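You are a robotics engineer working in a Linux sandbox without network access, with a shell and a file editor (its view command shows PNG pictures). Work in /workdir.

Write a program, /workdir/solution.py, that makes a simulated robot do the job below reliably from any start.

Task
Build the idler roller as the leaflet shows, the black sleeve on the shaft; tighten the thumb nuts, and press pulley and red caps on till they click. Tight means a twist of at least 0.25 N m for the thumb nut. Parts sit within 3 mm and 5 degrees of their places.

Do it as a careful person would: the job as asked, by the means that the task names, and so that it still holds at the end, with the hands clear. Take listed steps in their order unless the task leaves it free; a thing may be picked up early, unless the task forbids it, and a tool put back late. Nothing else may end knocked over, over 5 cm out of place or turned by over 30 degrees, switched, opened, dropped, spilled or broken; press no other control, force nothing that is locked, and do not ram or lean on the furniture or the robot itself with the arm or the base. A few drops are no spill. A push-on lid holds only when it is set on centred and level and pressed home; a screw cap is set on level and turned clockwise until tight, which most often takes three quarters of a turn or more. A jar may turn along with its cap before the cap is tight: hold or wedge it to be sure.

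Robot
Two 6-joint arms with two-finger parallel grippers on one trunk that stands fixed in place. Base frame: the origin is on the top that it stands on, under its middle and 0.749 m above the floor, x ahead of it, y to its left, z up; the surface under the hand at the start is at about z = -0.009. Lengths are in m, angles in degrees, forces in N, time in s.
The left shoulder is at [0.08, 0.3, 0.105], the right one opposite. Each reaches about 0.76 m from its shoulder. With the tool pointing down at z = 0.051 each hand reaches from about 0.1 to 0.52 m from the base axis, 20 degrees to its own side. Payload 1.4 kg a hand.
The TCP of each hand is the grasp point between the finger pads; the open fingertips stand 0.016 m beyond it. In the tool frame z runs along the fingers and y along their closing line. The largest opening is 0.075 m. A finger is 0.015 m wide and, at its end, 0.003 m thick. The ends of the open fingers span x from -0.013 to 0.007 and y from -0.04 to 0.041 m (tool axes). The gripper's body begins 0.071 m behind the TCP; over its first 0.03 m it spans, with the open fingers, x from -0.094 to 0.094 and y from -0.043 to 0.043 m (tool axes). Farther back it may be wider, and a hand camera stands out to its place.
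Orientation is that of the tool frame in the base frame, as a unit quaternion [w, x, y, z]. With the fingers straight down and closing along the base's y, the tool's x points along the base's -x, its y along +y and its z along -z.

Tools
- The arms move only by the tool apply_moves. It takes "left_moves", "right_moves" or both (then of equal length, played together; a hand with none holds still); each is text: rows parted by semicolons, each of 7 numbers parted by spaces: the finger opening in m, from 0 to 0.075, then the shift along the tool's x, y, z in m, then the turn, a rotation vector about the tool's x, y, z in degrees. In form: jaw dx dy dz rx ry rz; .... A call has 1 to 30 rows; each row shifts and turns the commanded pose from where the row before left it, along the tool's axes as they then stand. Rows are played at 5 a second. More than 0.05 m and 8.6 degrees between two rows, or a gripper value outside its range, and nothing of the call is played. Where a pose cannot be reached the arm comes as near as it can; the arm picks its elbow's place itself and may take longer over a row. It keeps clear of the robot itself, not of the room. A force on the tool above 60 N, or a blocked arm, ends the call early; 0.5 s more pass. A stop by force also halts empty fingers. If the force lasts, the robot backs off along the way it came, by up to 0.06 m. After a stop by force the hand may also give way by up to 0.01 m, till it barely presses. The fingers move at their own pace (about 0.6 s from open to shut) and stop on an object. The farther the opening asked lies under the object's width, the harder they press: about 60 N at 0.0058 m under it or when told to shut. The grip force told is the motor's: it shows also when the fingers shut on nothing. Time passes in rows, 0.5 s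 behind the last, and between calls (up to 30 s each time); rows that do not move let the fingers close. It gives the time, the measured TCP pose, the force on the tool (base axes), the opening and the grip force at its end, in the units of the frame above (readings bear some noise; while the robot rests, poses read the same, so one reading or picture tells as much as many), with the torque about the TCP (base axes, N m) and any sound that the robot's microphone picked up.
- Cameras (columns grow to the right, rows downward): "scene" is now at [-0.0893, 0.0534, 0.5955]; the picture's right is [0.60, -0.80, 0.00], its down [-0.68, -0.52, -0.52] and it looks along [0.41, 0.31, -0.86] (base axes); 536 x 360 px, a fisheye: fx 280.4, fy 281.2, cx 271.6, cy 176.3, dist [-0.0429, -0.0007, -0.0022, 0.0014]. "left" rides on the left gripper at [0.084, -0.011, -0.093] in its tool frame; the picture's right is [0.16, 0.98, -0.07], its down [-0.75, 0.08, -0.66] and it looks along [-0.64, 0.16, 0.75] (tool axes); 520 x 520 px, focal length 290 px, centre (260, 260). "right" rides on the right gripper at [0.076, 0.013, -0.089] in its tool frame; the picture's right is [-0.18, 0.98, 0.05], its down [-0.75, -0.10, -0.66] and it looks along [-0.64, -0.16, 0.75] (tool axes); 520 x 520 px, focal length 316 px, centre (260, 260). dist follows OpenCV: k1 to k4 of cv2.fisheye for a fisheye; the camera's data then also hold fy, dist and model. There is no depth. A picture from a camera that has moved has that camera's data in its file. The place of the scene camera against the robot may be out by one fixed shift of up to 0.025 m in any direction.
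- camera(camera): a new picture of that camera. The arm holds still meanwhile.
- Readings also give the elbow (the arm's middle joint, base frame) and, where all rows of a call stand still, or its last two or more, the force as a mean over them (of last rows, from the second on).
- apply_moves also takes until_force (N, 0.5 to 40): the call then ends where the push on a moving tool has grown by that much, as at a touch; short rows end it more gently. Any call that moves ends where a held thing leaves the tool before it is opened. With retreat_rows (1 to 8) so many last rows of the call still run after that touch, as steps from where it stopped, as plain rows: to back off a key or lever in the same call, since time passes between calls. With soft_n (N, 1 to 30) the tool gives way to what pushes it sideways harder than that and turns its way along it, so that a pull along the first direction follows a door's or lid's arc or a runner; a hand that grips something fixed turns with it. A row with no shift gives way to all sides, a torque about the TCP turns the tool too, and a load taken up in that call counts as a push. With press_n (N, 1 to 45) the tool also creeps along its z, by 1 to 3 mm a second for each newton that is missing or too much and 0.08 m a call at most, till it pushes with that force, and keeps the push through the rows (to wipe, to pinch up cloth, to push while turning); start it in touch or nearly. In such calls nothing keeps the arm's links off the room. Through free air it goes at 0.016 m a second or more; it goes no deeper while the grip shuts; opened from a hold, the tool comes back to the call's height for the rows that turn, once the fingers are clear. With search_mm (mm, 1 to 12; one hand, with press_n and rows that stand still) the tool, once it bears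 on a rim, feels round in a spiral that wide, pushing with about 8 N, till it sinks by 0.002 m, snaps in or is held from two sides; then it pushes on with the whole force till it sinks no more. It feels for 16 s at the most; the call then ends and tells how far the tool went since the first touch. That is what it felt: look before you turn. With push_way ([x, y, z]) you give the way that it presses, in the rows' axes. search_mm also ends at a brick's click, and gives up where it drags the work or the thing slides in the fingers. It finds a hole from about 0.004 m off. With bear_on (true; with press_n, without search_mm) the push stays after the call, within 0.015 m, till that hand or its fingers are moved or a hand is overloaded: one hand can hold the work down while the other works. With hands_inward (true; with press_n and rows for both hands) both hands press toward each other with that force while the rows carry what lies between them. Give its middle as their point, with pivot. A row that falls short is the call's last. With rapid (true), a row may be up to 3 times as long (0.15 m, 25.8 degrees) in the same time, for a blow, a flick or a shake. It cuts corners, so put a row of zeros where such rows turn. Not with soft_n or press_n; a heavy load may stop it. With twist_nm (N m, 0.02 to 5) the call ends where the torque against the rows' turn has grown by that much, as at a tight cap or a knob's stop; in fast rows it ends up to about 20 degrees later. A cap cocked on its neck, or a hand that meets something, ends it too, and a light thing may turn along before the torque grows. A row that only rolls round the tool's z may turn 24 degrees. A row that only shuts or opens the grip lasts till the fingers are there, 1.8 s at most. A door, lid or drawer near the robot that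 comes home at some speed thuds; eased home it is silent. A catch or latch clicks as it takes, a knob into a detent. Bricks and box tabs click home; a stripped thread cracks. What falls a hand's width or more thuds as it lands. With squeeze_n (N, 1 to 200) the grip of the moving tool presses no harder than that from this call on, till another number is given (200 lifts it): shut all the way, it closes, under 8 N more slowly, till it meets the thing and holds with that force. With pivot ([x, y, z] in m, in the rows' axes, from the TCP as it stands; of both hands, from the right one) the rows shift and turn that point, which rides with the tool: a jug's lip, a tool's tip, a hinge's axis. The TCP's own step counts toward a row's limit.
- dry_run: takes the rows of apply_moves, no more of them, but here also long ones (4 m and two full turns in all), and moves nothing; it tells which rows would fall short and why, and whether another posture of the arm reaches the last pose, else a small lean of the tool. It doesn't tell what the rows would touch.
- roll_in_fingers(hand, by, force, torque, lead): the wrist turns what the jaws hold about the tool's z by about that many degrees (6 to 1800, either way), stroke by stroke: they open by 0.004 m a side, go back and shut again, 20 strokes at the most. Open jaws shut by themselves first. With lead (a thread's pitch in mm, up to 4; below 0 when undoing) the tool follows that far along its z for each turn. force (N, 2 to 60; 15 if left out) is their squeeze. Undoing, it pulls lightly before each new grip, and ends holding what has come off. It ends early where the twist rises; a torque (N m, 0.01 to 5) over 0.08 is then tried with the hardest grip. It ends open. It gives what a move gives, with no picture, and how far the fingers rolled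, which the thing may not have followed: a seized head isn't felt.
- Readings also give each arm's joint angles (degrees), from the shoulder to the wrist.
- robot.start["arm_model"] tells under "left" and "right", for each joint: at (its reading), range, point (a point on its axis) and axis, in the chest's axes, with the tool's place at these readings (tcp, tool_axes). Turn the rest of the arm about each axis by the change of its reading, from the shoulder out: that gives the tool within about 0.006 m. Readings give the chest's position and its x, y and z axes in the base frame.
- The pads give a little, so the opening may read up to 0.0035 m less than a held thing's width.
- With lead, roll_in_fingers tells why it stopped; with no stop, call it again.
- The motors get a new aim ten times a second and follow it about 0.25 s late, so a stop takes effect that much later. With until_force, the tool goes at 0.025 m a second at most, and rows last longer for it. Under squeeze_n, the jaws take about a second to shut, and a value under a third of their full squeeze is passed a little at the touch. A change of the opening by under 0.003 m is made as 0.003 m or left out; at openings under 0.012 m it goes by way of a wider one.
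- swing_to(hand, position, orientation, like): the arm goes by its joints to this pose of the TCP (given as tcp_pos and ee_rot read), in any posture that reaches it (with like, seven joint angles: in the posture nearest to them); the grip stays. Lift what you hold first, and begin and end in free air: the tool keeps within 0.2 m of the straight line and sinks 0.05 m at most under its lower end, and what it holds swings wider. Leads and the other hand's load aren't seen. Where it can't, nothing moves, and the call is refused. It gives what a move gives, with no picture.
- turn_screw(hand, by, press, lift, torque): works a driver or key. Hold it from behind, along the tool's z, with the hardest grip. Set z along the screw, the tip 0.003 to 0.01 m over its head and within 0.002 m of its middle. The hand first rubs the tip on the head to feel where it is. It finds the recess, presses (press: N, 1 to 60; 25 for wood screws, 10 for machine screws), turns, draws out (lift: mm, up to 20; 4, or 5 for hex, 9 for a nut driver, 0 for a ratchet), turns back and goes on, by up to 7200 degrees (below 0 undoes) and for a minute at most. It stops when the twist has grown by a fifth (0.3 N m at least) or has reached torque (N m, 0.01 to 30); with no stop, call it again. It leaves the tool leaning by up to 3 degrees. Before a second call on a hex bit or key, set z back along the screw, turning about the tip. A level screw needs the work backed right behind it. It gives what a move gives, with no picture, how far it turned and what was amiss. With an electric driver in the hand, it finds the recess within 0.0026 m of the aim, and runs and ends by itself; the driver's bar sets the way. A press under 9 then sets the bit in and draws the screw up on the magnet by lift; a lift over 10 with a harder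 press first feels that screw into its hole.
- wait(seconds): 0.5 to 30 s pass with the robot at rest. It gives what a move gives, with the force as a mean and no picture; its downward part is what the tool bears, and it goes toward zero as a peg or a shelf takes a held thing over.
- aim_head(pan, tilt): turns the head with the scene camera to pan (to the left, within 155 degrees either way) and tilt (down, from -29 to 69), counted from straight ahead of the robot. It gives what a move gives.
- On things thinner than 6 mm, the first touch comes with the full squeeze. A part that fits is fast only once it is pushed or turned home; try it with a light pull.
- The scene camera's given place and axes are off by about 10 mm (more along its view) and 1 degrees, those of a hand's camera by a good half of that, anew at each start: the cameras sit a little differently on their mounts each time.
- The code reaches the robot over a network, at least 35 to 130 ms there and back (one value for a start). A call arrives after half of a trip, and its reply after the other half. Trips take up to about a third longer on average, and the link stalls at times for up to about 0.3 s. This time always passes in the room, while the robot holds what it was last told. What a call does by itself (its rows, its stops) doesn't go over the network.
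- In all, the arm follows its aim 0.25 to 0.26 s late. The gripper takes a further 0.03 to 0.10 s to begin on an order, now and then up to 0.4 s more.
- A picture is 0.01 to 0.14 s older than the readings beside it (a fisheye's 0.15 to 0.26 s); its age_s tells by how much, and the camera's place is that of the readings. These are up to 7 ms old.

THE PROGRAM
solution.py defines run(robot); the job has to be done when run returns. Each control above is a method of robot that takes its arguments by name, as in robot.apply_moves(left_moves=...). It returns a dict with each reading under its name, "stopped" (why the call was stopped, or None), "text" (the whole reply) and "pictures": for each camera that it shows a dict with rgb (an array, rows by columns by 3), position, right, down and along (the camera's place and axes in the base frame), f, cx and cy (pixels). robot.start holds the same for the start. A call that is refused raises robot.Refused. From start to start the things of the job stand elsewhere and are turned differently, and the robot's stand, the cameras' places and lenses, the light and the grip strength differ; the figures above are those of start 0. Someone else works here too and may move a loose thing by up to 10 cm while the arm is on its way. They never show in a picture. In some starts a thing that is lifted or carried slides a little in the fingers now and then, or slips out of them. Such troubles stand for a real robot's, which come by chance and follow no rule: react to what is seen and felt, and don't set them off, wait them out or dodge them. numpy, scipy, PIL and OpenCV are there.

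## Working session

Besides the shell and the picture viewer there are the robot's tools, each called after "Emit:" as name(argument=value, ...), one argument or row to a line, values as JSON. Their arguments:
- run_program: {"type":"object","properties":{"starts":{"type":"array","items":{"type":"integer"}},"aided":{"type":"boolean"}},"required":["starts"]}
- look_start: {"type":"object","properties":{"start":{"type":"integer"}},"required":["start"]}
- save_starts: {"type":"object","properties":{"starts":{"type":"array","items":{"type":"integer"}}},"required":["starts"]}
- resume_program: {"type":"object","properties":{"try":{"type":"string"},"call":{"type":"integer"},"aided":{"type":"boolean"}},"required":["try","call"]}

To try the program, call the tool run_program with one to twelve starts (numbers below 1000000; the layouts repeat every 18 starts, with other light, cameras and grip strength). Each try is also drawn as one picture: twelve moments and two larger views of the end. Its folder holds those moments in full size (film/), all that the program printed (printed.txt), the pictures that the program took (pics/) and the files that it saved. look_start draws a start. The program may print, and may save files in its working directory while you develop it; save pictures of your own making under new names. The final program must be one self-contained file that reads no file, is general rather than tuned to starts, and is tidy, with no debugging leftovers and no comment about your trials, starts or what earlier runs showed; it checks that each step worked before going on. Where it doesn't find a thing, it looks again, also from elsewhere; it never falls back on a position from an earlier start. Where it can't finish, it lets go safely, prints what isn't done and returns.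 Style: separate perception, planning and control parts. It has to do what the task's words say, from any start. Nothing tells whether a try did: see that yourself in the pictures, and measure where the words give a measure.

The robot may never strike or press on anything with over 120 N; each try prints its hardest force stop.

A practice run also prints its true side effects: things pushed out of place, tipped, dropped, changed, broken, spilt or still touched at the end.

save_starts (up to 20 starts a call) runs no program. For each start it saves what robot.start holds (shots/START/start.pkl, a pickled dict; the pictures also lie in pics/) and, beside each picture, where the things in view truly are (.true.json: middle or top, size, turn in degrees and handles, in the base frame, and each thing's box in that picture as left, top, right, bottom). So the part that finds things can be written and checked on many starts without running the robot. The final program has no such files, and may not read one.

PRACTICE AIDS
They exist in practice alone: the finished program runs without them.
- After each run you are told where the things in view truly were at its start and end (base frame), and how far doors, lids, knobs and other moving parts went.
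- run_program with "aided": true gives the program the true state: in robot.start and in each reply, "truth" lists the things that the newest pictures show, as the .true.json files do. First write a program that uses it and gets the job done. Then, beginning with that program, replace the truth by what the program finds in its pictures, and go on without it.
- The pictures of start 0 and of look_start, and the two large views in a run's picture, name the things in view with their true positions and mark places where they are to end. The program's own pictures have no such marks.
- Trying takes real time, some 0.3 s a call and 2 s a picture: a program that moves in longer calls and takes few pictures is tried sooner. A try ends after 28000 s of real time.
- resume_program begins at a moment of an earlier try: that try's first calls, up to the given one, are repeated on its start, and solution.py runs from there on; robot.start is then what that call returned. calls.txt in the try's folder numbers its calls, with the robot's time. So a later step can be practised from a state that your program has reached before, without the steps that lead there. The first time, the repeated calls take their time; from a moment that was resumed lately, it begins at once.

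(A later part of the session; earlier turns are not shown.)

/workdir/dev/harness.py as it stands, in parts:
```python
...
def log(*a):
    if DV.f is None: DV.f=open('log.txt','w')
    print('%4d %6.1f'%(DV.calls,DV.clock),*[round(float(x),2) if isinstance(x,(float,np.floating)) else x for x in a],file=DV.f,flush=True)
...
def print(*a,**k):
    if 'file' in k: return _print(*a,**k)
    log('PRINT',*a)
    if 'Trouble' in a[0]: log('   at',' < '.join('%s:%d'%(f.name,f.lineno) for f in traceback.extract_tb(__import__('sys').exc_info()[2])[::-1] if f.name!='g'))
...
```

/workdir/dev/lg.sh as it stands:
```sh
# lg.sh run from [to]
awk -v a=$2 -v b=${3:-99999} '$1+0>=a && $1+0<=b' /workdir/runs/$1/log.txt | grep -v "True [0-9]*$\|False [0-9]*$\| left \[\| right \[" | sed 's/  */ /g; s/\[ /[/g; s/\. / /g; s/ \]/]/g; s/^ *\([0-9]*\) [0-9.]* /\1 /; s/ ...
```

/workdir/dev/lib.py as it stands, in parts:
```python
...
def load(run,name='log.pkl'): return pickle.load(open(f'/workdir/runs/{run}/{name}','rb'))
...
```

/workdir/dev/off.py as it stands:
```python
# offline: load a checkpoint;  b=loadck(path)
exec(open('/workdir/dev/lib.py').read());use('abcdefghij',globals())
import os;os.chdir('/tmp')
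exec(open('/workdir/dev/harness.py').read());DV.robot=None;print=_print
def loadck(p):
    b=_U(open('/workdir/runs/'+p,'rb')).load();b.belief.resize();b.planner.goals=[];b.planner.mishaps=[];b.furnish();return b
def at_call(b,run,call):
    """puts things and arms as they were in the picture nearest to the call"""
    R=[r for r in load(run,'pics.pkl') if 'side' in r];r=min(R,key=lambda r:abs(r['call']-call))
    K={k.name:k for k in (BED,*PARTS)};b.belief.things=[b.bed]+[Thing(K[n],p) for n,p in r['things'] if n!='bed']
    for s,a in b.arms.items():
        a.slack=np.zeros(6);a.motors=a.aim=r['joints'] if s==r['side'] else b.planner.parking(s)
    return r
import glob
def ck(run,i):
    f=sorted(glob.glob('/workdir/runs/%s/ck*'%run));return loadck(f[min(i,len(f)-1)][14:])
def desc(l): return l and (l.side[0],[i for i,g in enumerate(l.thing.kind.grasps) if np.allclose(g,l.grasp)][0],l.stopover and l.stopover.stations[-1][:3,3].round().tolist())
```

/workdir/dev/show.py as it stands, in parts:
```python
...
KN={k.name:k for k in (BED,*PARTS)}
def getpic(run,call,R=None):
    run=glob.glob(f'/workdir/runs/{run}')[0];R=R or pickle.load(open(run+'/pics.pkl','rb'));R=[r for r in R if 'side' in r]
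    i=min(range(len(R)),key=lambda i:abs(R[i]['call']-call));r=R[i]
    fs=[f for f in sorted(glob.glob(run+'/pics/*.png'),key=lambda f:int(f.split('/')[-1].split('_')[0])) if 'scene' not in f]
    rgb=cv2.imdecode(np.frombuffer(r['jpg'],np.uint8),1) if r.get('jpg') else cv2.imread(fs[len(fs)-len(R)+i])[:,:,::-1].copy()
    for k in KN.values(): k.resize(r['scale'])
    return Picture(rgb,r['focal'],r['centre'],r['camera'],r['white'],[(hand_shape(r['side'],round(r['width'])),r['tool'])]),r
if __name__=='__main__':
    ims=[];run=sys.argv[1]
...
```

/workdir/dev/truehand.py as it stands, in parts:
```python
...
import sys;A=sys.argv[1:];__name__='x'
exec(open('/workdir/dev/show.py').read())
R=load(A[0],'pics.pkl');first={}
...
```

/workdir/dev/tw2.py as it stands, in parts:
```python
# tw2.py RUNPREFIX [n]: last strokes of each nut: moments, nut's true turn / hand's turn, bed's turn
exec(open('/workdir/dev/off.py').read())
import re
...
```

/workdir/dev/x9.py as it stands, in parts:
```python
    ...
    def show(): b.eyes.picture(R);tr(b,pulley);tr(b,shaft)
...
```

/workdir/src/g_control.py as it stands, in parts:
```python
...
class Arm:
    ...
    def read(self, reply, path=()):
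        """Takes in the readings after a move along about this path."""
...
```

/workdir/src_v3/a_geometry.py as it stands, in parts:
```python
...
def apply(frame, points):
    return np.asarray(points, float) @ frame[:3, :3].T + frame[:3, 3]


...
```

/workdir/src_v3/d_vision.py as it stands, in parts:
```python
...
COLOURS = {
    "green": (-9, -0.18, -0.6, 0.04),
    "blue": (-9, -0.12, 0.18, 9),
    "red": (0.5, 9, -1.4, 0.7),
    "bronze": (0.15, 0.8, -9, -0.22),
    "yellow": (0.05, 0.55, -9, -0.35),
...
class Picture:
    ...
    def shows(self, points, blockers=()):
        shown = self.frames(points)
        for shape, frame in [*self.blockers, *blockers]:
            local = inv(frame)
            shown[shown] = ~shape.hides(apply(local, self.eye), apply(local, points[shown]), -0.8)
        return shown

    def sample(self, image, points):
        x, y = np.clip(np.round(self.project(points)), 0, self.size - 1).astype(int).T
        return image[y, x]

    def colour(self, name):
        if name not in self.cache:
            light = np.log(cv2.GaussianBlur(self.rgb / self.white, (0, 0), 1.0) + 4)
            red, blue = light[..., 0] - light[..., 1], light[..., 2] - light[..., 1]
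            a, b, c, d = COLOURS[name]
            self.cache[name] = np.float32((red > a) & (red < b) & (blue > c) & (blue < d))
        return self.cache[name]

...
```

View /workdir/v/a.png

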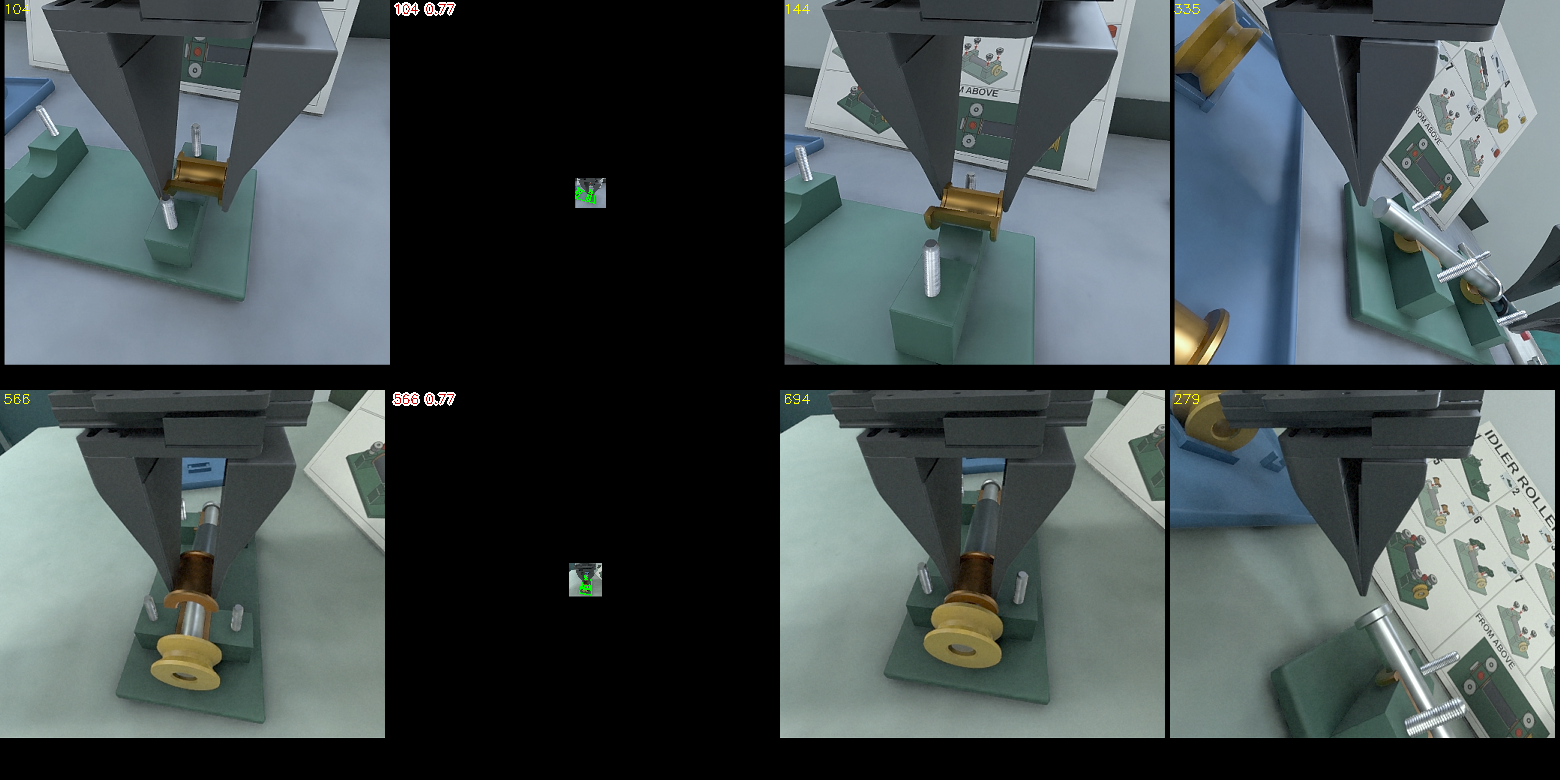

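```bash
cd /workdir && W=130 sh dev/lg.sh 058_start94 0 58 | cut -c1-130 | head -22; grep -A3 " scale " runs/058_start94/log.txt | cut -c1-150; grep -A3 " scale " runs/055_start76/log.txt | cut -c1-150 | head -1; sed -n '/def colour/,/def sample/p' src/d_*.py | head -40; sed -n '/^def detect/,/^def reconcile/p' src/d_*.py; python dev/show.py 058_start94 3 520 31:bed:1 34:bed:1 43:bed:1
```

```text
0 == STEP 0 finding the bed and the parts
7 mount left 0.75 [72.29 -23.21 -84.09] [0.88 1 1.08]
15 mount right 0.75 [80.01 13.63 -82.69] [0.91 1 1.12]
31 bed s0.45 v0.91 [25.5 -21.4 4.8 -3.4 -1.7 -2.3] m2
34 bed s0.52 v0.79 [3.9 6.6 9.9 -0.6 -0.4 0] m28
37 bed NOT SEEN s0.83 v0.89 [1 9.4 8.3 1.7 -2.4 1.1] m125
37 PUSHED_BED 0 0.83 [1 9 8 2 -3 1.]
37 bed s0.83 v0.89 [1.1 9.4 8.2 1.6 -2.6 1] m41
43 bed s0.61 v0.96 [46.2 -21.5 -16.7 -0.1 2.4 -6.8] m11
46 bed NOT SEEN s0.63 v0.87 [-9.4 10.7 10.6 0.1 -0 0.8] m81
46 PUSHED_BED 0 0.63 [-10 11 11 -0 0 1.]
46 bed s0.79 v0.86 [-9.7 11.3 11.3 -1.4 0.4 0.8] m39
49 bed s0.79 v0.81 [1.7 -6.8 -0.1 -0.8 0.2 0.5] m36
52 bed s0.81 v1.00 [8 0.8 1.2 -0.4 -0.5 -0.1] m37
55 bed s0.80 v0.91 [2 1.4 2.4 -0.5 0.3 -0.3] m25
58 red cap s0.91 v1.00 [0.8 -0.4 1.2 -0 -0.1 -0] m0
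58 bearing cap s0.87 v1.00 [0.3 0.2 2.5 0.1 -0.3 0] m3
58 red cap s0.85 v0.83 [-2.4 0.2 -0.5 -0 -0 0] m0
58 bearing cap s0.85 v1.00 [-0.2 -0.5 1.3 -0.2 -0.1 0.2] m2
58 thumb nut s0.81 v1.00 [-0.5 -0.8 0.4 0 0 -0] m0
58 thumb nut s0.84 v1.00 [-1 -0.6 1.7 -0.1 0 -0] m0
58 thumb nut s0.75 v1.00 [-0.2 -0.7 3.8 0 0.2 -0] m0
  87  137.6 scale 101.63 table -3.8
  87  137.6 left [ 1.52 -1.69  3.9   2.06  0.56  1.84] [ 0.72 -5.01  1.15 -0.6  -1.36  0.01] [-5.12 -0.76 -0.21 -0.64  0.94 -0.11]
  87  137.6 right [ 4.63  1.67 -1.4  -3.28  0.21  4.24] [-1.74  5.47 -1.91  0.19 -1.14  0.01] [-0.73 -0.07  0.88  0.09  0.67 -0.12]
  87  137.6    bed [313.8  80.2  27.6] [ 0. -0.  1.] -0.0 False
  83  122.8 scale 102.87 table -2.79
    def colour(self, name):
        if name not in self.cache:
            light = np.log(cv2.GaussianBlur(self.rgb / self.white, (0, 0), 1.0) + 4)
            red, blue = light[..., 0] - light[..., 1], light[..., 2] - light[..., 1]
            a, b, c, d = COLOURS[name]
            self.cache[name] = np.float32((red > a) & (red < b) & (blue > c) & (blue < d))
        return self.cache[name]

    def directions(self, shrink):
        """Edge directions as vectors of the doubled angle, in the shrunk picture."""
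        if shrink not in self.cache:
            small = cv2.GaussianBlur(shrunk(self.features, shrink), (0, 0), 0.8)
            gx, gy = (cv2.Sobel(small, cv2.CV_32F, k, 1 - k) / 8 for k in (1, 0))
            xx, yy, xy = (gx * gx).sum(2), (gy * gy).sum(2), (gx * gy).sum(2)
            around = cv2.GaussianBlur(xx + yy, (0, 0), 2.0)
            self.cache[shrink] = np.dstack([xx - yy, 2 * xy]) / (xx + yy + 5 + 0.2 * around)[..., None]
        return self.cache[shrink]

    def agreement(self, pixels, normals, shrink):
        """For each row of pixels, how well the edges there run across the normals."""
        grid = np.float32((pixels + 0.5) / shrink - 0.5)
        seen = cv2.remap(self.directions(shrink), grid, None, cv2.INTER_LINEAR)
        return np.sum(seen * doubled(normals), 2).mean(1)

    def edges_across(self, pixels, normals, reach):
        """Offsets and strengths of the edges found along each normal."""
        steps = np.arange(-reach - 1.5, reach + 1.6, 0.5)
        profile = 0
        for aside in (-1.5, 0, 1.5):
            starts = pixels + aside * normals[:, ::-1] * [-1, 1]
            grid = np.float32(starts[:, None] + steps[:, None] * normals[:, None])
            profile = profile + cv2.remap(self.features, grid, None, cv2.INTER_CUBIC,
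                                          borderMode=cv2.BORDER_REPLICATE) / 3
        slope = norm(profile[:, 2:] - profile[:, :-2])
        a, b, c = slope[:, :-2], slope[:, 1:-1], slope[:, 2:]
        peak = (b > a) & (b >= c)
        return steps[2:-2] + 0.25 * peak * (a - c) / np.minimum(a - 2 * b + c, -1e-6), b * peak

    def contour(self, shape, frame, blockers=()):
        """Indices of the shape's contour points that show, and their share of all."""
def detect(picture, kind, floor, rests, where=lambda point: True, blockers=(), height_doubt=5, leniency=1.0):
    """All things of a kind that lie on the floor height in one of the rests, best first."""
    shape, reach = kind.shape, 14

    def shrink_at(point):
        return max(1, round(2 * shape.radius * picture.focal / norm(point - picture.eye) / 60))

    def best_of(rest, yaws, point, shrink, cells):
        frames = [kind.lying(rest, yaw, np.r_[point[:2], floor]) for yaw in yaws]
        results = [slide(picture, kind, frame, cells, shrink) for frame in frames]
        best = int(np.argmax([score for score, _ in results]))
        score, shift = results[best]
        return score, yaws[best], picture.on_level(picture.project(point) + shift, point[2])

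    def worth_trying(pixel, point, shrink):
        size = reach + 0.5 * shape.radius * picture.focal / norm(point - picture.eye) / shrink
        (x0, y0), (x1, y1) = np.maximum(pixel / shrink + [[-size], [size]], 0).astype(int)
        edges = norm(picture.directions(shrink)[y0:y1, x0:x1]) > 0.4
        colour = picture.colour(kind.colour)[y0 * shrink:y1 * shrink, x0 * shrink:x1 * shrink]
        return edges.sum() > 25 and colour.sum() > (shape.radius * picture.focal / norm(point - picture.eye))**2 / 8

    found = []
    for rest in rests:
        height = apply(kind.lying(rest, 0, Z * floor), shape.middle)[2]
        step = 10 if shape.radius > 40 else 20
        upright = kind.round and abs(rot(rest)[2, 2]) > 0.9
        yaws = [0] if upright else range(0, 360 if kind in (SHAFT, NUT, RED_CAP) or rest[1] else 180, step)
        leads, row = [], 10
        while row < picture.size[1]:
            shrink = shrink_at(picture.on_level([picture.centre[0], row], height))
            pixels = np.array([(x, row) for x in range(10, picture.size[0], 2 * reach * shrink - 3)])
            points = picture.on_level(pixels, height)
            leads += [best_of(rest, yaws, point, shrink, reach)
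                      for pixel, point, shown in zip(pixels, points, picture.shows(points, blockers))
                      if shown and where(point) and worth_trying(pixel, point, shrink)]
            row += 2 * reach * shrink - 3
        tried = []
        for score, yaw, point in sorted(leads, key=lambda lead: -lead[0]):
            if score < 0.5 or len(tried) > kind.count + 3:
                break
            if any(norm(point - other) < 12 for other in tried):
                continue
            tried.append(point)
            for share in (1, 0.5, 0.25):
                near = [yaw + step * share * k + flip for k in (0, -1, 1)
                        for flip in ((0, 180) if kind is SHAFT else (0,))]
                shrink = max(1, round(shrink_at(point) * max(share, 0.5)))
                _, yaw, point = best_of(rest, near[:1] if upright else near, point, shrink, 7)
            start = kind.lying(rest, yaw, np.r_[point[:2], floor])
            doubt = spread((15, 15, height_doubt), (2, 2, 15))
            if kind is SHELL and start[2, 1] < -0.5:
                doubt = doubt + spread(0, (0, 0, 15), start)
            starts = [start, kind.reversed(start)] if kind is SHAFT else [start]
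            fit = max((refine(picture, shape, each, each, doubt, blockers, WIDE_SEARCH) for each in starts),
                      key=lambda fit: fit.support)
            if (supported(kind, fit, leniency) and fit.shown > 0.75 and stands_out(picture, kind, fit)
                    and looks_like(picture, kind, fit.pose, blockers)):
                found.append(fit)
    kept = []
    for fit in sorted(found, key=lambda fit: -fit.support):
        if not any(overlap(kind, fit.pose, kind, other.pose) for other in kept):
            kept.append(fit)
    return kept


def reconcile(views, kind, guesses):
```

View /workdir/v/a.png

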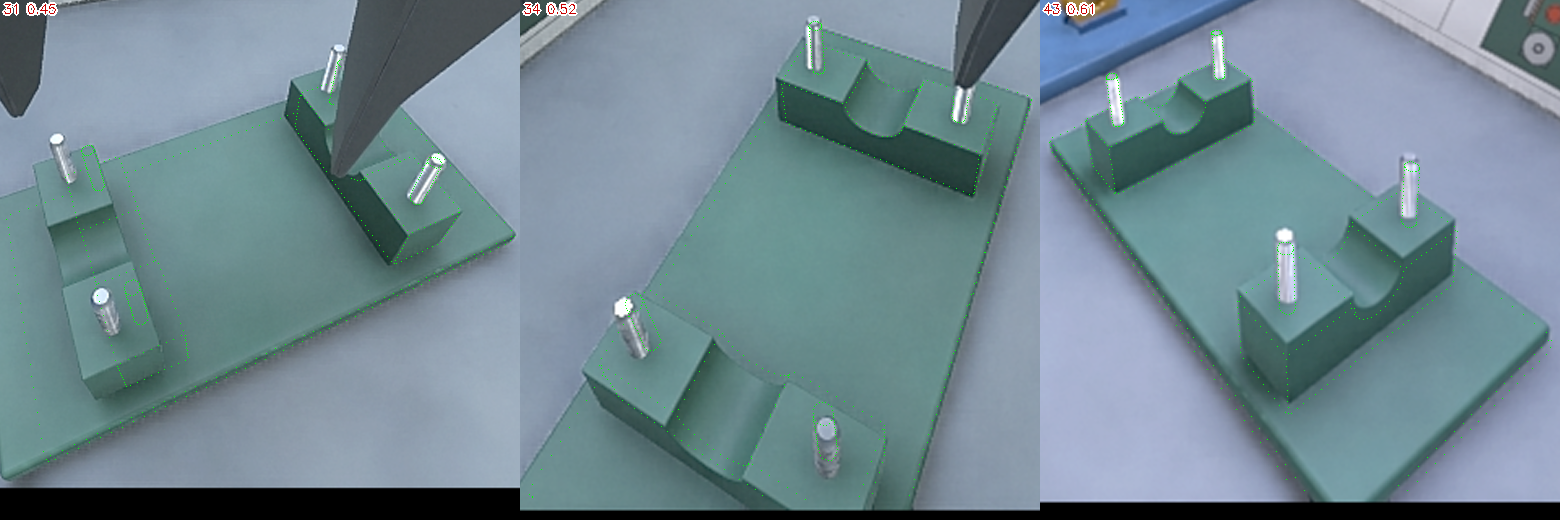

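```bash
cd /workdir && grep -n -A8 "^COLOURS" src/d_*.py; sed -n '/^def refine/,/^def slide/p' src/d_*.py; for d in runs/05[458]_start*/; do echo -n "${d:13:4} "; awk '$1<57' $d/log.txt | grep -E " bed (ok|NOT)" | awk '{for(i=1;i<=NF;i++) if($i ~ /^s0/) printf "%s/%s ",substr($i,4,2),substr($NF,2)}'; echo; done | sort -u -k1,1 | cut -c1-90 | paste - -
```

```text
6:COLOURS = {
7-    "green": (-9, -0.18, -0.6, 0.04),
8-    "blue": (-9, -0.12, 0.18, 9),
9-    "red": (0.5, 9, -1.4, 0.7),
10-    "bronze": (0.15, 0.8, -9, -0.22),
11-    "yellow": (0.05, 0.55, -9, -0.35),
12-    "grey": (-0.2, 0.3, -0.35, 0.2),
13-}
14-# Shares of the usual support that will do for a thing, by how surely it is there.
def refine(picture, shape, start, prior, covariance, blockers=(), widths=(3, 2, 1.3, 0.9, 0.7)):
    """The pose near start at which the shape's contour lies on the picture's edges."""
    frame, stiffness = start, np.linalg.inv(covariance)
    for stage, width in enumerate(widths):
        if stage % 2 == 0:
            index, shown = picture.contour(shape, frame, blockers)
        if len(index) < 10:
            return Fit(prior, covariance)
        _, origins, across = picture.trace(shape, index, frame)
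        offsets, strengths = picture.edges_across(origins, across, np.ceil(2.5 * width + 1))
        for _ in range(4):
            points, pixels, normals = picture.trace(shape, index, frame)
            gone = np.sum((pixels - origins) * across, 1)
            misses, sure = match_edges(offsets - gone[:, None], strengths, width)
            slopes = picture.sensitivity(points, normals)
            slopes = np.c_[slopes, np.radians(np.cross(points - frame[:3, 3], slopes))]
            if shape.round:
                slopes[:, 3:] -= np.outer(slopes[:, 3:] @ frame[:3, 2], frame[:3, 2])
            weighted = slopes.T * sure * shape.weights[index] / (2 * width)**2
            information = weighted @ slopes + stiffness
            frame = moved(frame, np.linalg.solve(
                information, weighted @ misses + stiffness @ difference(prior, frame)))
    seen = unit(cv2.remap(picture.directions(1), np.float32(pixels[None]), None, cv2.INTER_LINEAR)[0])
    parallel = np.sum(seen * doubled(normals), 1) > 0.6
    support = np.average(sure * parallel, weights=shape.weights[index] + 1e-9)
    return Fit(frame, np.linalg.inv(information), support, shown)


def slide(picture, kind, frame, reach, shrink, index=None):
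t100 69/2 75/3 71/6 70/7 72/5 74/1 72/5 73/4 74/2 74/2 	t102 79/1 76/6 78/3 74/1 79/2 72/2 76/3 74/2 72/5 75/2 
t104 70/2 66/7 70/3 69/4 72/1 72/3 75/6 73/1 74/4 72/3 	t105 78/5 77/3 75/1 73/3 78/3 73/1 73/3 75/5 73/2 74/1 
t106 77/2 74/9 76/8 76/1 72/2 72/1 69/1 71/4 72/0 	t72/ 81/1 78/2 79/2 80/0 78/3 77/1 76/3 80/4 79/3 82/1 
t73/ 75/2 75/3 76/3 74/1 78/1 75/3 72/5 75/6 73/4 72/0 	t74/ 79/3 76/4 79/13 78/5 77/2 80/2 82/2 81/1 78/1 81/2 
t75/ 73/1 77/5 73/5 74/1 75/3 73/1 74/4 75/4 77/2 77/1 	t76/ 51/6 80/74 78/73 80/27 74/10 74/9 73/14 78/23 76/8 
t77/ 78/2 78/3 79/6 76/2 79/1 74/5 75/2 77/3 76/4 77/3 	t78/ 76/2 75/6 74/4 77/4 77/3 78/9 79/1 78/2 77/3 79/8 
t79/ 78/2 78/4 76/6 73/1 77/1 81/5 79/5 78/3 79/2 79/1 	t80/ 79/2 82/2 76/2 78/1 79/1 81/2 77/3 78/4 83/3 82/1 
t81/ 70/4 69/8 63/7 72/4 65/1 73/2 68/0 74/3 72/2 72/1 	t82/ 72/2 79/3 74/3 71/3 76/3 74/2 74/2 74/2 74/1 78/1 
t83/ 80/4 78/1 78/3 79/1 79/3 80/1 82/2 83/2 80/2 80/1 	t84/ 76/1 77/6 74/6 69/2 76/1 74/3 75/1 74/4 74/3 73/1 
t85/ 75/2 73/2 75/3 72/4 74/2 70/1 70/1 69/3 73/2 71/1 	t88/ 68/3 69/2 70/6 69/3 66/1 65/2 68/4 68/3 71/2 72/3 
t89/ 80/4 78/4 81/5 83/2 77/2 74/4 76/5 76/3 76/1 	t92/ 75/3 74/5 76/3 75/10 76/2 70/2 70/5 72/2 72/1 70/2 
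t94/ 45/2 52/28 83/125 83/41 61/11 63/81 79/39 79/36 81/37 80/25 	t96/ 76/2 78/2 79/5 77/1 77/3 77/2 73/6 76/2 77/4 79/1 
t98/ 78/1 79/4 77/2 77/2 78/1 72/1 68/5 71/6 71/2 74/2 	t99/ 79/4 81/16 77/3 80/5 76/2 74/3 72/1 75/2 75/1 74/1 
```

```bash
cd /workdir && cat > /tmp/t44.py <<'EOF'
import re,time
exec(open('/workdir/dev/off.py').read())
src=open('/workdir/dev/show.py').read();exec(src[src.index('KN='):src.index("if __name__")])
D={}
for run in sorted(x.split('/')[-1] for x in glob.glob('/workdir/runs/05[58]_start*') if os.path.isdir(x)):
  R=load(run,'pics.pkl')
  for name in ('bed','bearing cap','shell','pulley','red cap'):
    L=[r for r in R if 'side' in r and any(f['kind']==name and f['support']>.68 for f in r['fits'])]
    for r in L[::len(L)//10+1]:
        f=[f for f in r['fits'] if f['kind']==name and f['support']>.68][0]
        P,r=getpic(run,r['call'],R);k=KN[name];fr=P.camera@f['pose'];core=apply(fr,k.core);core=core[P.shows(core,[])]
        if len(core)<5: continue
        light=np.log(cv2.GaussianBlur(P.rgb/P.white,(0,0),1.0)+4).astype(np.float32);v=P.sample(light,core)
        D.setdefault(name,[]).append((run[9:],r['call'],*np.median(v[:,[0,2]]-v[:,[1]],0),P.sample(P.colour(k.colour),core).mean()))
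for n,L in D.items():
    A=np.array([l[2:] for l in L]);print(n,COLOURS[KN[n].colour],'red',np.percentile(A[:,0],[0,3,50,97,100]),'blue',np.percentile(A[:,1],[0,3,50,97,100]))
    print('   low:',' '.join('%s@%d(%.2f %.2f %.2f)'%l for l in L if l[4]<.55))
EOF
python /tmp/t44.py
```

```text
bed (-9, -0.18, -0.6, 0.04) red [-0.45 -0.42 -0.3  -0.    0.33] blue [-0.93 -0.32 -0.16 -0.04  0.07]
   low: 72@233(0.00 0.04 0.30) 72@377(-0.28 -0.20 0.55) 73@248(-0.18 -0.05 0.50) 75@349(-0.00 -0.26 0.38) 76@1082(-0.18 -0.13 0.49) 76@1219(-0.09 -0.14 0.47) 77@1526(-0.02 -0.02 0.26) 78@315(0.33 -0.93 0.32) 79@1016(-0.25 -0.20 0.55) 81@405(-0.11 0.01 0.34) 81@605(0.16 -0.41 0.39) 81@1097(-0.36 -0.19 0.53) 81@1778(-0.22 -0.20 0.52) 83@294(-0.07 0.04 0.41) 85@368(-0.01 -0.25 0.43) 88@407(0.24 -0.84 0.35) 88@1474(-0.06 -0.24 0.44) 89@285(-0.05 -0.16 0.28) 89@821(-0.04 -0.18 0.46) 89@1164(-0.01 -0.11 0.30) 100@243(-0.06 0.07 0.37) 100@399(-0.00 -0.22 0.44) 100@1368(-0.09 -0.15 0.43) 102@236(-0.26 -0.04 0.52) 104@265(-0.07 0.03 0.40) 104@1184(-0.15 -0.11 0.47) 105@231(-0.20 -0.07 0.50) 105@361(-0.15 -0.04 0.49) 105@1376(-0.23 -0.05 0.51) 106@102(-0.16 -0.23 0.46) 106@214(-0.17 -0.23 0.46) 106@331(-0.16 -0.24 0.38) 106@445(0.08 -0.16 0.36) 106@499(-0.17 -0.12 0.47) 106@692(-0.11 -0.24 0.28) 106@855(-0.15 -0.22 0.24) 106@897(-0.18 -0.23 0.46) 106@979(-0.10 -0.20 0.38) 75@898(-0.37 -0.15 0.55) 75@1262(-0.18 -0.12 0.50) 75@1430(-0.12 -0.14 0.46) 79@361(-0.00 -0.39 0.42) 94@329(-0.01 0.05 0.28) 94@499(-0.04 -0.04 0.44) 94@611(-0.16 -0.04 0.46) 98@369(-0.18 -0.08 0.49) 99@431(-0.21 -0.22 0.54) 99@474(0.01 -0.18 0.36) 99@538(-0.11 -0.20 0.45) 99@586(-0.17 -0.21 0.45)
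bearing cap (-9, -0.18, -0.6, 0.04) red [-0.49 -0.48 -0.36 -0.21 -0.01] blue [-0.32 -0.25 -0.16 -0.07 -0.  ]
   low: 83@1144(-0.05 -0.03 0.36) 89@1320(-0.01 -0.19 0.32) 75@1465(-0.15 -0.10 0.47) 92@1567(-0.22 -0.12 0.51) 96@1366(-0.13 -0.17 0.40)
shell (0.15, 0.8, -9, -0.22) red [-0.13  0.26  0.41  0.62  0.67] blue [-1.22 -0.86 -0.56 -0.39 -0.17]
   low: 83@98(0.13 -0.35 0.47) 92@182(0.22 -0.27 0.50) 99@229(-0.13 -0.17 0.22)
pulley (0.05, 0.55, -9, -0.35) red [0.17 0.2  0.3  0.42 0.46] blue [-2.33 -1.69 -1.04 -0.66 -0.53]
   low: 
red cap (0.5, 9, -1.4, 0.7) red [-0.28  0.74  1.    1.32  1.41] blue [-0.97 -0.63 -0.15  0.14  0.16]
   low: 99@547(-0.28 -0.23 0.00)
```

```bash
cd /workdir && ls && wc -l src/*.py && cat src/a_*.py src/c_*.py
```

```text
build.py
dev
mont.py
pics
runs
sheet.py
shots
solution.py
src
src_v1
src_v2
src_v3
start0
v
   174 src/a_geometry.py
   205 src/b_solids.py
   176 src/c_parts.py
   491 src/d_vision.py
   300 src/e_belief.py
   330 src/f_planning.py
   266 src/g_control.py
   293 src/h_scene.py
   290 src/i_handling.py
   403 src/j_job.py
  2928 total
"""Builds the idler roller with two arms, guided by the hand cameras.

Lengths are in mm and angles in degrees; poses are 4 x 4 matrices in the base frame.
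The file has five parts: models, perception, planning, control and the job.
"""
import contextlib
import functools
import itertools
import re
from collections.abc import Callable
from dataclasses import dataclass

import cv2
import numpy as np
from numpy.lib.stride_tricks import sliding_window_view
from scipy.linalg import block_diag
from scipy.spatial.distance import cdist
from scipy.spatial.transform import Rotation

cv2.setNumThreads(1)


class Trouble(Exception):
    """A step did not work."""


class NoWay(Trouble):
    """An arm cannot get to where it should go, and has not set out."""


# ======================================================================================
# Models: geometry
# ======================================================================================

X, Y, Z = np.eye(3)


def norm(v):
    return np.linalg.norm(v, axis=-1)


def unit(v):
    v = np.asarray(v, float)
    return v / np.maximum(norm(v), 1e-12)[..., None]


def rot(vector):
    """Rotation matrix of a rotation vector."""
    return cv2.Rodrigues(np.radians(np.asarray(vector, float)))[0]


def rotvec(matrix):
    return Rotation.from_matrix(matrix[:3, :3]).as_rotvec(degrees=True)


def pose(position=(0, 0, 0), matrix=np.eye(3)):
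    result = np.eye(4)
    result[:3, :3], result[:3, 3] = matrix, position
    return result


def turn(vector):
    return pose(matrix=rot(vector))


def inv(frame):
    return pose(-frame[:3, :3].T @ frame[:3, 3], frame[:3, :3].T)


def apply(frame, points):
    return np.asarray(points, float) @ frame[:3, :3].T + frame[:3, 3]


def shifted(frame, shift):
    return pose(frame[:3, 3] + shift, frame[:3, :3])


def turned(frame, vector, about=None):
    """The frame turned by a rotation vector of the base frame, about a point or itself."""
    about = frame[:3, 3] if about is None else np.asarray(about)
    return pose(about, rot(vector)) @ shifted(frame, -about)


def swing(a, b):
    """The smallest rotation vector that takes direction a to direction b."""
    axis = np.cross(a, b)
    return unit(axis) * np.degrees(np.arctan2(norm(axis), np.dot(a, b)))


def angle(a, b):
    return np.degrees(np.arccos(np.clip(unit(a) @ unit(b), -1, 1)))


def bearing(v):
    return np.degrees(np.arctan2(v[1], v[0]))


def heading(yaw):
    return rot(Z * yaw)[:, 0]


def gap(a, b):
    """Distance and angle between two poses."""
    cosine = (np.sum(a[:3, :3] * b[:3, :3]) - 1) / 2
    return norm(a[:3, 3] - b[:3, 3]), np.degrees(np.arccos(np.clip(cosine, -1, 1)))


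def way_in(frame, shift):
    """Poses on a straight way that begins this shift away from the frame and ends at it."""
    return [shifted(frame, shift * share) for share in (1, 0.3, 0)]


def line(a, b, step, turn_step=6.0):
    """Poses on the straight way from a (left out) to b."""
    shift, vector = b[:3, 3] - a[:3, 3], rotvec(b @ inv(a))
    count = max(1, int(np.ceil(max(norm(shift) / step, norm(vector) / turn_step))))
    return [shifted(turned(a, vector * k / count), shift * k / count) for k in range(1, count + 1)]


# ======================================================================================
# Models: the arms
# ======================================================================================

SIDES = {"left": 1, "right": -1}
OPPOSITE = {"left": "right", "right": "left"}
DOWN = np.diag([-1.0, 1.0, -1.0])
JOINT_LOW = np.array([-148, -88, -88, -178, -88, -118.0])
JOINT_HIGH = np.array([148, 118, 85, -2, 88, 118.0])
JOINT_AXES = (Z, Y, Y, Y, X, Z)
LINKS = ((0, 0, 0), (20, 0, 0), (0, 0, 264), (245, 0, 60), (0, 0, -74), (0, 0, 0))
WRIST_TO_TOOL = pose((-44, 0, -166.3), DOWN)


def arm_base(side):
    return np.array([60.0, 300.0 * SIDES[side], 105.0])


def link_frames(side, joints):
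    frames, frame = [], pose(arm_base(side))
    for link, axis, value in zip(LINKS, JOINT_AXES, joints):
        frame = frame @ pose(link, rot(axis * value))
        frames.append(frame)
    return frames


def forward(side, joints):
    return link_frames(side, joints)[-1] @ WRIST_TO_TOOL


def jacobian(side, joints, point):
    """Shift of a point on the hand, and turn of the hand, for a degree of each joint."""
    frames = link_frames(side, joints)
    axes = np.array([frame[:3, :3] @ axis for frame, axis in zip(frames, JOINT_AXES)])
    levers = point - np.array([frame[:3, 3] for frame in frames])
    return np.hstack([np.radians(np.cross(axes, levers)), axes]).T


def inverse(side, tools):
    """Joint angles for a tool pose, or an array of poses; not a number where out of reach."""
    x, y, z = np.moveaxis((tools @ inv(WRIST_TO_TOOL))[..., :3, 3] - arm_base(side), -1, 0)
    yaw = np.arctan2(y, x)
    a, b, c = np.moveaxis(tools[..., :3, :3] @ DOWN, (-2, -1), (0, 1))
    a, b = np.cos(yaw) * a + np.sin(yaw) * b, np.cos(yaw) * b - np.sin(yaw) * a
    pitch, lean, roll = np.arctan2(a[2], c[2]), np.arcsin(np.clip(-b[2], -1, 1)), np.arctan2(b[0], b[1])
    out = np.hypot(x, y) - LINKS[1][0] - LINKS[4][2] * np.sin(pitch)
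    up = z - LINKS[4][2] * np.cos(pitch)
    upper, fore, span = norm(LINKS[2]), norm(LINKS[3]), np.hypot(out, up)
    span = np.where((span > 50) & (span < upper + fore + 5), np.minimum(span, upper + fore - 0.3), np.nan)
    shoulder = np.arctan2(out, up) - np.arccos((upper**2 + span**2 - fore**2) / (2 * upper * span))
    elbow = (np.pi - np.arccos((upper**2 + fore**2 - span**2) / (2 * upper * fore))
             - np.arctan2(LINKS[3][0], LINKS[3][2]))
    return np.degrees(np.stack([yaw, shoulder, elbow, pitch - shoulder - elbow, lean, roll], -1))


# ======================================================================================
# Models: the hand and the parts, at their nominal size
# ======================================================================================

TIP = 15.0
FINGER_RAILS = np.array([
    [(7.0, 0.0, TIP), (8.7, 0.9, -11.2), (8.2, 3.6, -51.7), (6.2, 5.3, -63.6)],
    [(7.0, 2.8, TIP), (6.8, 7.8, -11.2), (7.3, 25.1, -51.7), (6.5, 26.0, -63.6)],
    [(-5.1, 1.2, TIP), (-26.2, 4.7, -9.0), (-49.6, 12.4, -35.0), (-79.1, 21.0, -63.0)],
    [(-5.1, 0.0, TIP), (-26.2, 0.7, -9.0), (-49.6, 2.4, -35.0), (-79.1, 6.0, -63.0)]])

PEDESTAL_X, STUD_Y, AXIS_Z, STUD_TOP = 56.8, 28.0, 35.3, 59.8
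SHELL_HALF, SHAFT_HALF, HEAD, SLEEVE_HALF, PULLEY_HALF = 15.2, 83.0, 5.0, 40.0, 8.1
EAR, ARCH, NIPPLE_TOP, NUT_HEIGHT, RED_HEIGHT = 11.6, 17.4, 25.1, 20.0, 12.6
PLATE, TRAY_FLOOR, TRAY_RIM = 8.7, 4.0, 14.5
NUT_SLANT = 68.0                        # from upright, of a nut that lies on the rims of its head and neck
LEAFLET_SIZE = (210.0, 96.0, 265.0)     # half width, half depth, height


@functools.lru_cache(maxsize=64)
def hand_shape(side, opening):
    half, way = opening / 2, SIDES[side]
    fingers = [Finger((FINGER_RAILS + half * Y) * [1, sign, 1]) for sign in (1, -1)]
    plate = Prism(rectangle(-31, 6.6, way * (half - 35.6), way * (half + 23.6)), -69.8, -63.6)
    shape = Shape(fingers + [plate, Prism(rectangle(-80, -8, -47, 47), -110, -72, spacing=20)])
    x, _, z = shape.points.T
    shape.weights *= ((x > -11) | (z > -40)) * (z > -71) * np.where(shape.sharp & (z < -55), 0.4, 1)
    return shape


def mirrored(profile):
    return profile + [(radius, -z) for radius, z in reversed(profile)]


def bed_solids():
    solids = [Prism(rectangle(-99.8, 99.8, -47.8, 47.8), 2.0, PLATE, spacing=4)]
    pedestal = ([(-38.7, 9.3), (38.7, 9.3), (38.7, AXIS_Z)] + arc((0, AXIS_Z), 11.3, 0, -180)
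                + [(-38.7, AXIS_Z)])
    for x in (-PEDESTAL_X, PEDESTAL_X):
        solids.append(Prism(pedestal, x - 11.8, x + 11.8, ALONG_X, spacing=2.5))
        solids += [Lathe(rectangle(0, 2.4, AXIS_Z, STUD_TOP), pose((x, y, 0)), facets=20)
                   for y in (-STUD_Y, STUD_Y)]
    return solids


def cap_solids():
    body = ([(38.7, 0.3), (38.7, EAR)] + arc((0, 0), ARCH, 42, 138, 10)
            + [(-38.7, EAR), (-38.7, 0.3)] + arc((0, 0), 11.4, 178.5, 1.5, 12))
    nipple = [(0, ARCH - 0.2), (2.7, ARCH - 0.2), (2.7, 24.5), (2.1, NIPPLE_TOP), (0, NIPPLE_TOP)]
    holes = [Mouth(3.25, pose((0, y, EAR - 0.25))) for y in (-STUD_Y, STUD_Y)]
    return [Prism(body, -11.8, 11.8, ALONG_X), Lathe(nipple, facets=20)] + holes


def tray_shape(length, width):
    """A tray, with its rims thickened by what their place may be off."""
    a, b, rim = length / 2 + 4, width / 2 + 4, 8
    rims = [(-a, a, -b, rim - b), (-a, a, b - rim, b), (-a, rim - a, -b, b), (a - rim, a, -b, b)]
    return Shape([Box(-a, a, -b, b, -10, TRAY_FLOOR)] + [Box(*rim, -10, TRAY_RIM) for rim in rims])


def grasps(contact, closing, approach, width, depths, tilts, aside=0.0, awkward=0):
    """Ways to hold a part: (contact point, tool pose from that point, width, awkwardness).

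    The fingertips stand a depth beyond the contact, which lies aside along the tool's x.
    """
    axes = np.array([np.cross(closing, approach), closing, approach]).T
    return [(np.array(contact, float), pose(matrix=axes @ rot(Y * tilt)) @ pose((-aside, 0, depth - TIP)),
             width, awkward + rank + (tilt / 60)**2) for tilt in tilts for rank, depth in enumerate(depths)]


SPINS = [turn(Z * spin) for spin in range(0, 360, 10)]
HALF_TURN = [np.eye(4), turn(Z * 180)]
SPINS_AND_FLIPS = SPINS + [turn(X * 180) @ spin for spin in SPINS]
TILTS = range(-50, 51, 10)


@dataclass(eq=False)
class Kind:
    """A kind of part. Its rests are the turns it can lie in, the usual ones first."""

    name: str
    colour: str
    solids: list
    symmetries: list
    rests: list
    holds: list = ()
    count: int = 1
    usual: int = 1
    leans: tuple = (15,) * 4        # by how much it may lean as it is let go, and still settle in each rest
    support: float = 0.6            # least share of its contour that shows as edges
    size_doubt: float = 0.005       # share by which its apparent size misleads about its distance
    weight: float = 0.0             # N

    def resize(self, scale):
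        self.shape = shape = Shape(self.solids, scale)
        inner = np.random.default_rng(0).uniform(shape.low, shape.high, (1500, 3))
        self.core = inner[shape.distance(inner) < -0.8][:40]
        self.grasps = np.array([pose(contact * scale) @ tool for contact, tool, _, _ in self.holds])
        self.widths = np.array([width * scale for _, _, width, _ in self.holds])
        self.awkward = np.array([awkward for _, _, _, awkward in self.holds])
        return self

    @property
    def round(self):
        return len(self.symmetries) >= len(SPINS)

    def lying(self, rest, yaw, floor):
        """The pose of the part as it lies on a floor point."""
        matrix = rot(Z * yaw) @ rot(rest)
        points = self.shape.points @ matrix.T
        return pose(floor - np.r_[(matrix @ self.shape.middle)[:2], points[:, 2].min()], matrix)

    def reversed(self, frame):
        """The part end for end, or a shell turned over."""
        return frame @ pose(self.shape.middle, rot((Z if self is SHELL else X) * 180)) @ pose(-self.shape.middle)

    def nearest(self, frame, other):
        """Of the poses that look the same as frame, the one turned most like other."""
        same = frame @ np.array(self.symmetries)
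        best = same[np.argmax(np.sum(same[:, :3, :3] * other[:3, :3], (1, 2)))]
        if self.round:
            return pose(best[:3, 3], rot(swing(other[:3, 2], best[:3, 2])) @ other[:3, :3])
        return best


BED = Kind("bed", "green", bed_solids(), HALF_TURN, [X * 0], support=0.45, size_doubt=0.0015)
SHELL = Kind(
    "shell", "bronze",
    [Lathe(mirrored([(7.4, SHELL_HALF), (14.1, SHELL_HALF), (14.85, 14.45), (14.85, 13.3),
                     (14.1, 12.6), (11.0, 12.6)]), half=True)],
    [np.eye(4), turn(Y * 180)], [X * 90, X * -90, X * 0],
    grasps((0, 9, 0), Z, Y, 30.4, (5, 3), TILTS) + grasps((0, 11, 0), Z, -Y, 30.4, (6,), TILTS)
    + grasps((0, 2, 0), X, -Y, 22.0, (1.7,), (0,), aside=-1)
    + [hold for x in (-11, 11) for hold in grasps((x, 2.5, 0), Z, Y, 30.4, (2.5,), (-20, 0, 20), aside=1, awkward=6)]
    + [hold for y in (-1, 1) for way in (X, -X)
       for hold in grasps((0, 2, 14), way, unit([0, y, -1]), 29.5, (3,), (-5, 5), awkward=8)],
    count=4, usual=2, leans=(40, 105, 12), support=0.52, weight=0.15)
SHAFT_PROFILE = [(0, -SHAFT_HALF), (10.2, -SHAFT_HALF), (10.9, 0.7 - SHAFT_HALF), (10.9, 4.3 - SHAFT_HALF),
                 (10.2, HEAD - SHAFT_HALF), (6.95, HEAD - SHAFT_HALF), (6.95, SHAFT_HALF - 1.2), (5.8, SHAFT_HALF), (0, SHAFT_HALF)]
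SHAFT_ENDS = Kind("shaft, with few points along its sides", "grey", [Lathe(SHAFT_PROFILE, spacing=10)], SPINS, [])
SHAFT = Kind(
    "shaft", "grey", [Lathe(SHAFT_PROFILE, spacing=3)],
    SPINS, [X * 90], [hold for way in (Y, -Y) for hold in grasps((0, 0, -3), way, X, 14.0, (6,), TILTS)],
    support=0.45, size_doubt=0.03, weight=1.8)
SLEEVE = Kind(
    "sleeve", "grey", [Lathe(mirrored([(7.2, SLEEVE_HALF), (11.6, SLEEVE_HALF), (11.8, 39.8)]), spacing=2.5)],
    SPINS_AND_FLIPS, [X * 90, X * 0],
    [hold for z in (0, -10, -20) for hold in grasps((0, 0, z), Y, X, 24.0, (6,), (*TILTS, -35), aside=1, awkward=-0.15 * z)],
    weight=1.5)
PULLEY = Kind(
    "pulley", "yellow",
    [Lathe(mirrored([(7.3, 7.3), (8.1, PULLEY_HALF), (19.8, PULLEY_HALF), (20, 7.9), (20, 6),
                     (15.3, 1.4)]), facets=56)],
    SPINS, [X * 90, X * 0], [hold for way in (Y, -Y) for hold in grasps((0, 0, 0), way, X, 40.0, (8, 4), TILTS, aside=-1)],
    weight=0.3)
CAP = Kind(
    "bearing cap", "green", cap_solids(), HALF_TURN, [X * 0, Y * 90],
    grasps((0, -30, 6), X, -Z, 24.0, (4, 2), TILTS) + grasps((0, 0, 14), X, -Z, 24.0, (5,), TILTS, aside=1, awkward=4)
    + [hold for way in (Z, -Z) for y in (-22, 22) for hold in grasps((-7, y, 6), way, X, 12.0, (3,), (-20, 0, 20), aside=1, awkward=3)],
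    count=2, leans=(50, 15), size_doubt=0.003, weight=1.1)
NUT = Kind(
    "thumb nut", "grey",
    [Lathe([(3.3, 0), (7.3, 0), (7.3, 10.5), (12.45, 11.1), (12.45, 19.2), (11.7, NUT_HEIGHT),
            (3.3, NUT_HEIGHT)])],
    SPINS, [X * 0, X * 90, X * 180, X * NUT_SLANT],
    grasps((0, 0, 15.5), Y, -Z, 24.5, (4,), TILTS) + grasps((0, 0, 13), Y, Z, 24.5, (2,), (-40, 40)),
    count=4, size_doubt=0.03, weight=0.45)
RED_CAP = Kind(
    "red cap", "red",
    [Lathe([(0, 9), (3.1, 9), (3.1, 0.3), (7, 0), (7, 9.9), (5, RED_HEIGHT), (0, RED_HEIGHT)], facets=32)],
    SPINS, [X * 0, X * 90, X * 180],
    grasps((0, 0, 6.5), Y, -Z, 14.0, (3.5, 2), TILTS) + grasps((0, 0, 5), Y, Z, 14.0, (2,), (-40, 40)),
    count=2, support=0.7, size_doubt=0.01)
PARTS = (SHELL, SHAFT, SLEEVE, PULLEY, CAP, NUT, RED_CAP)
```

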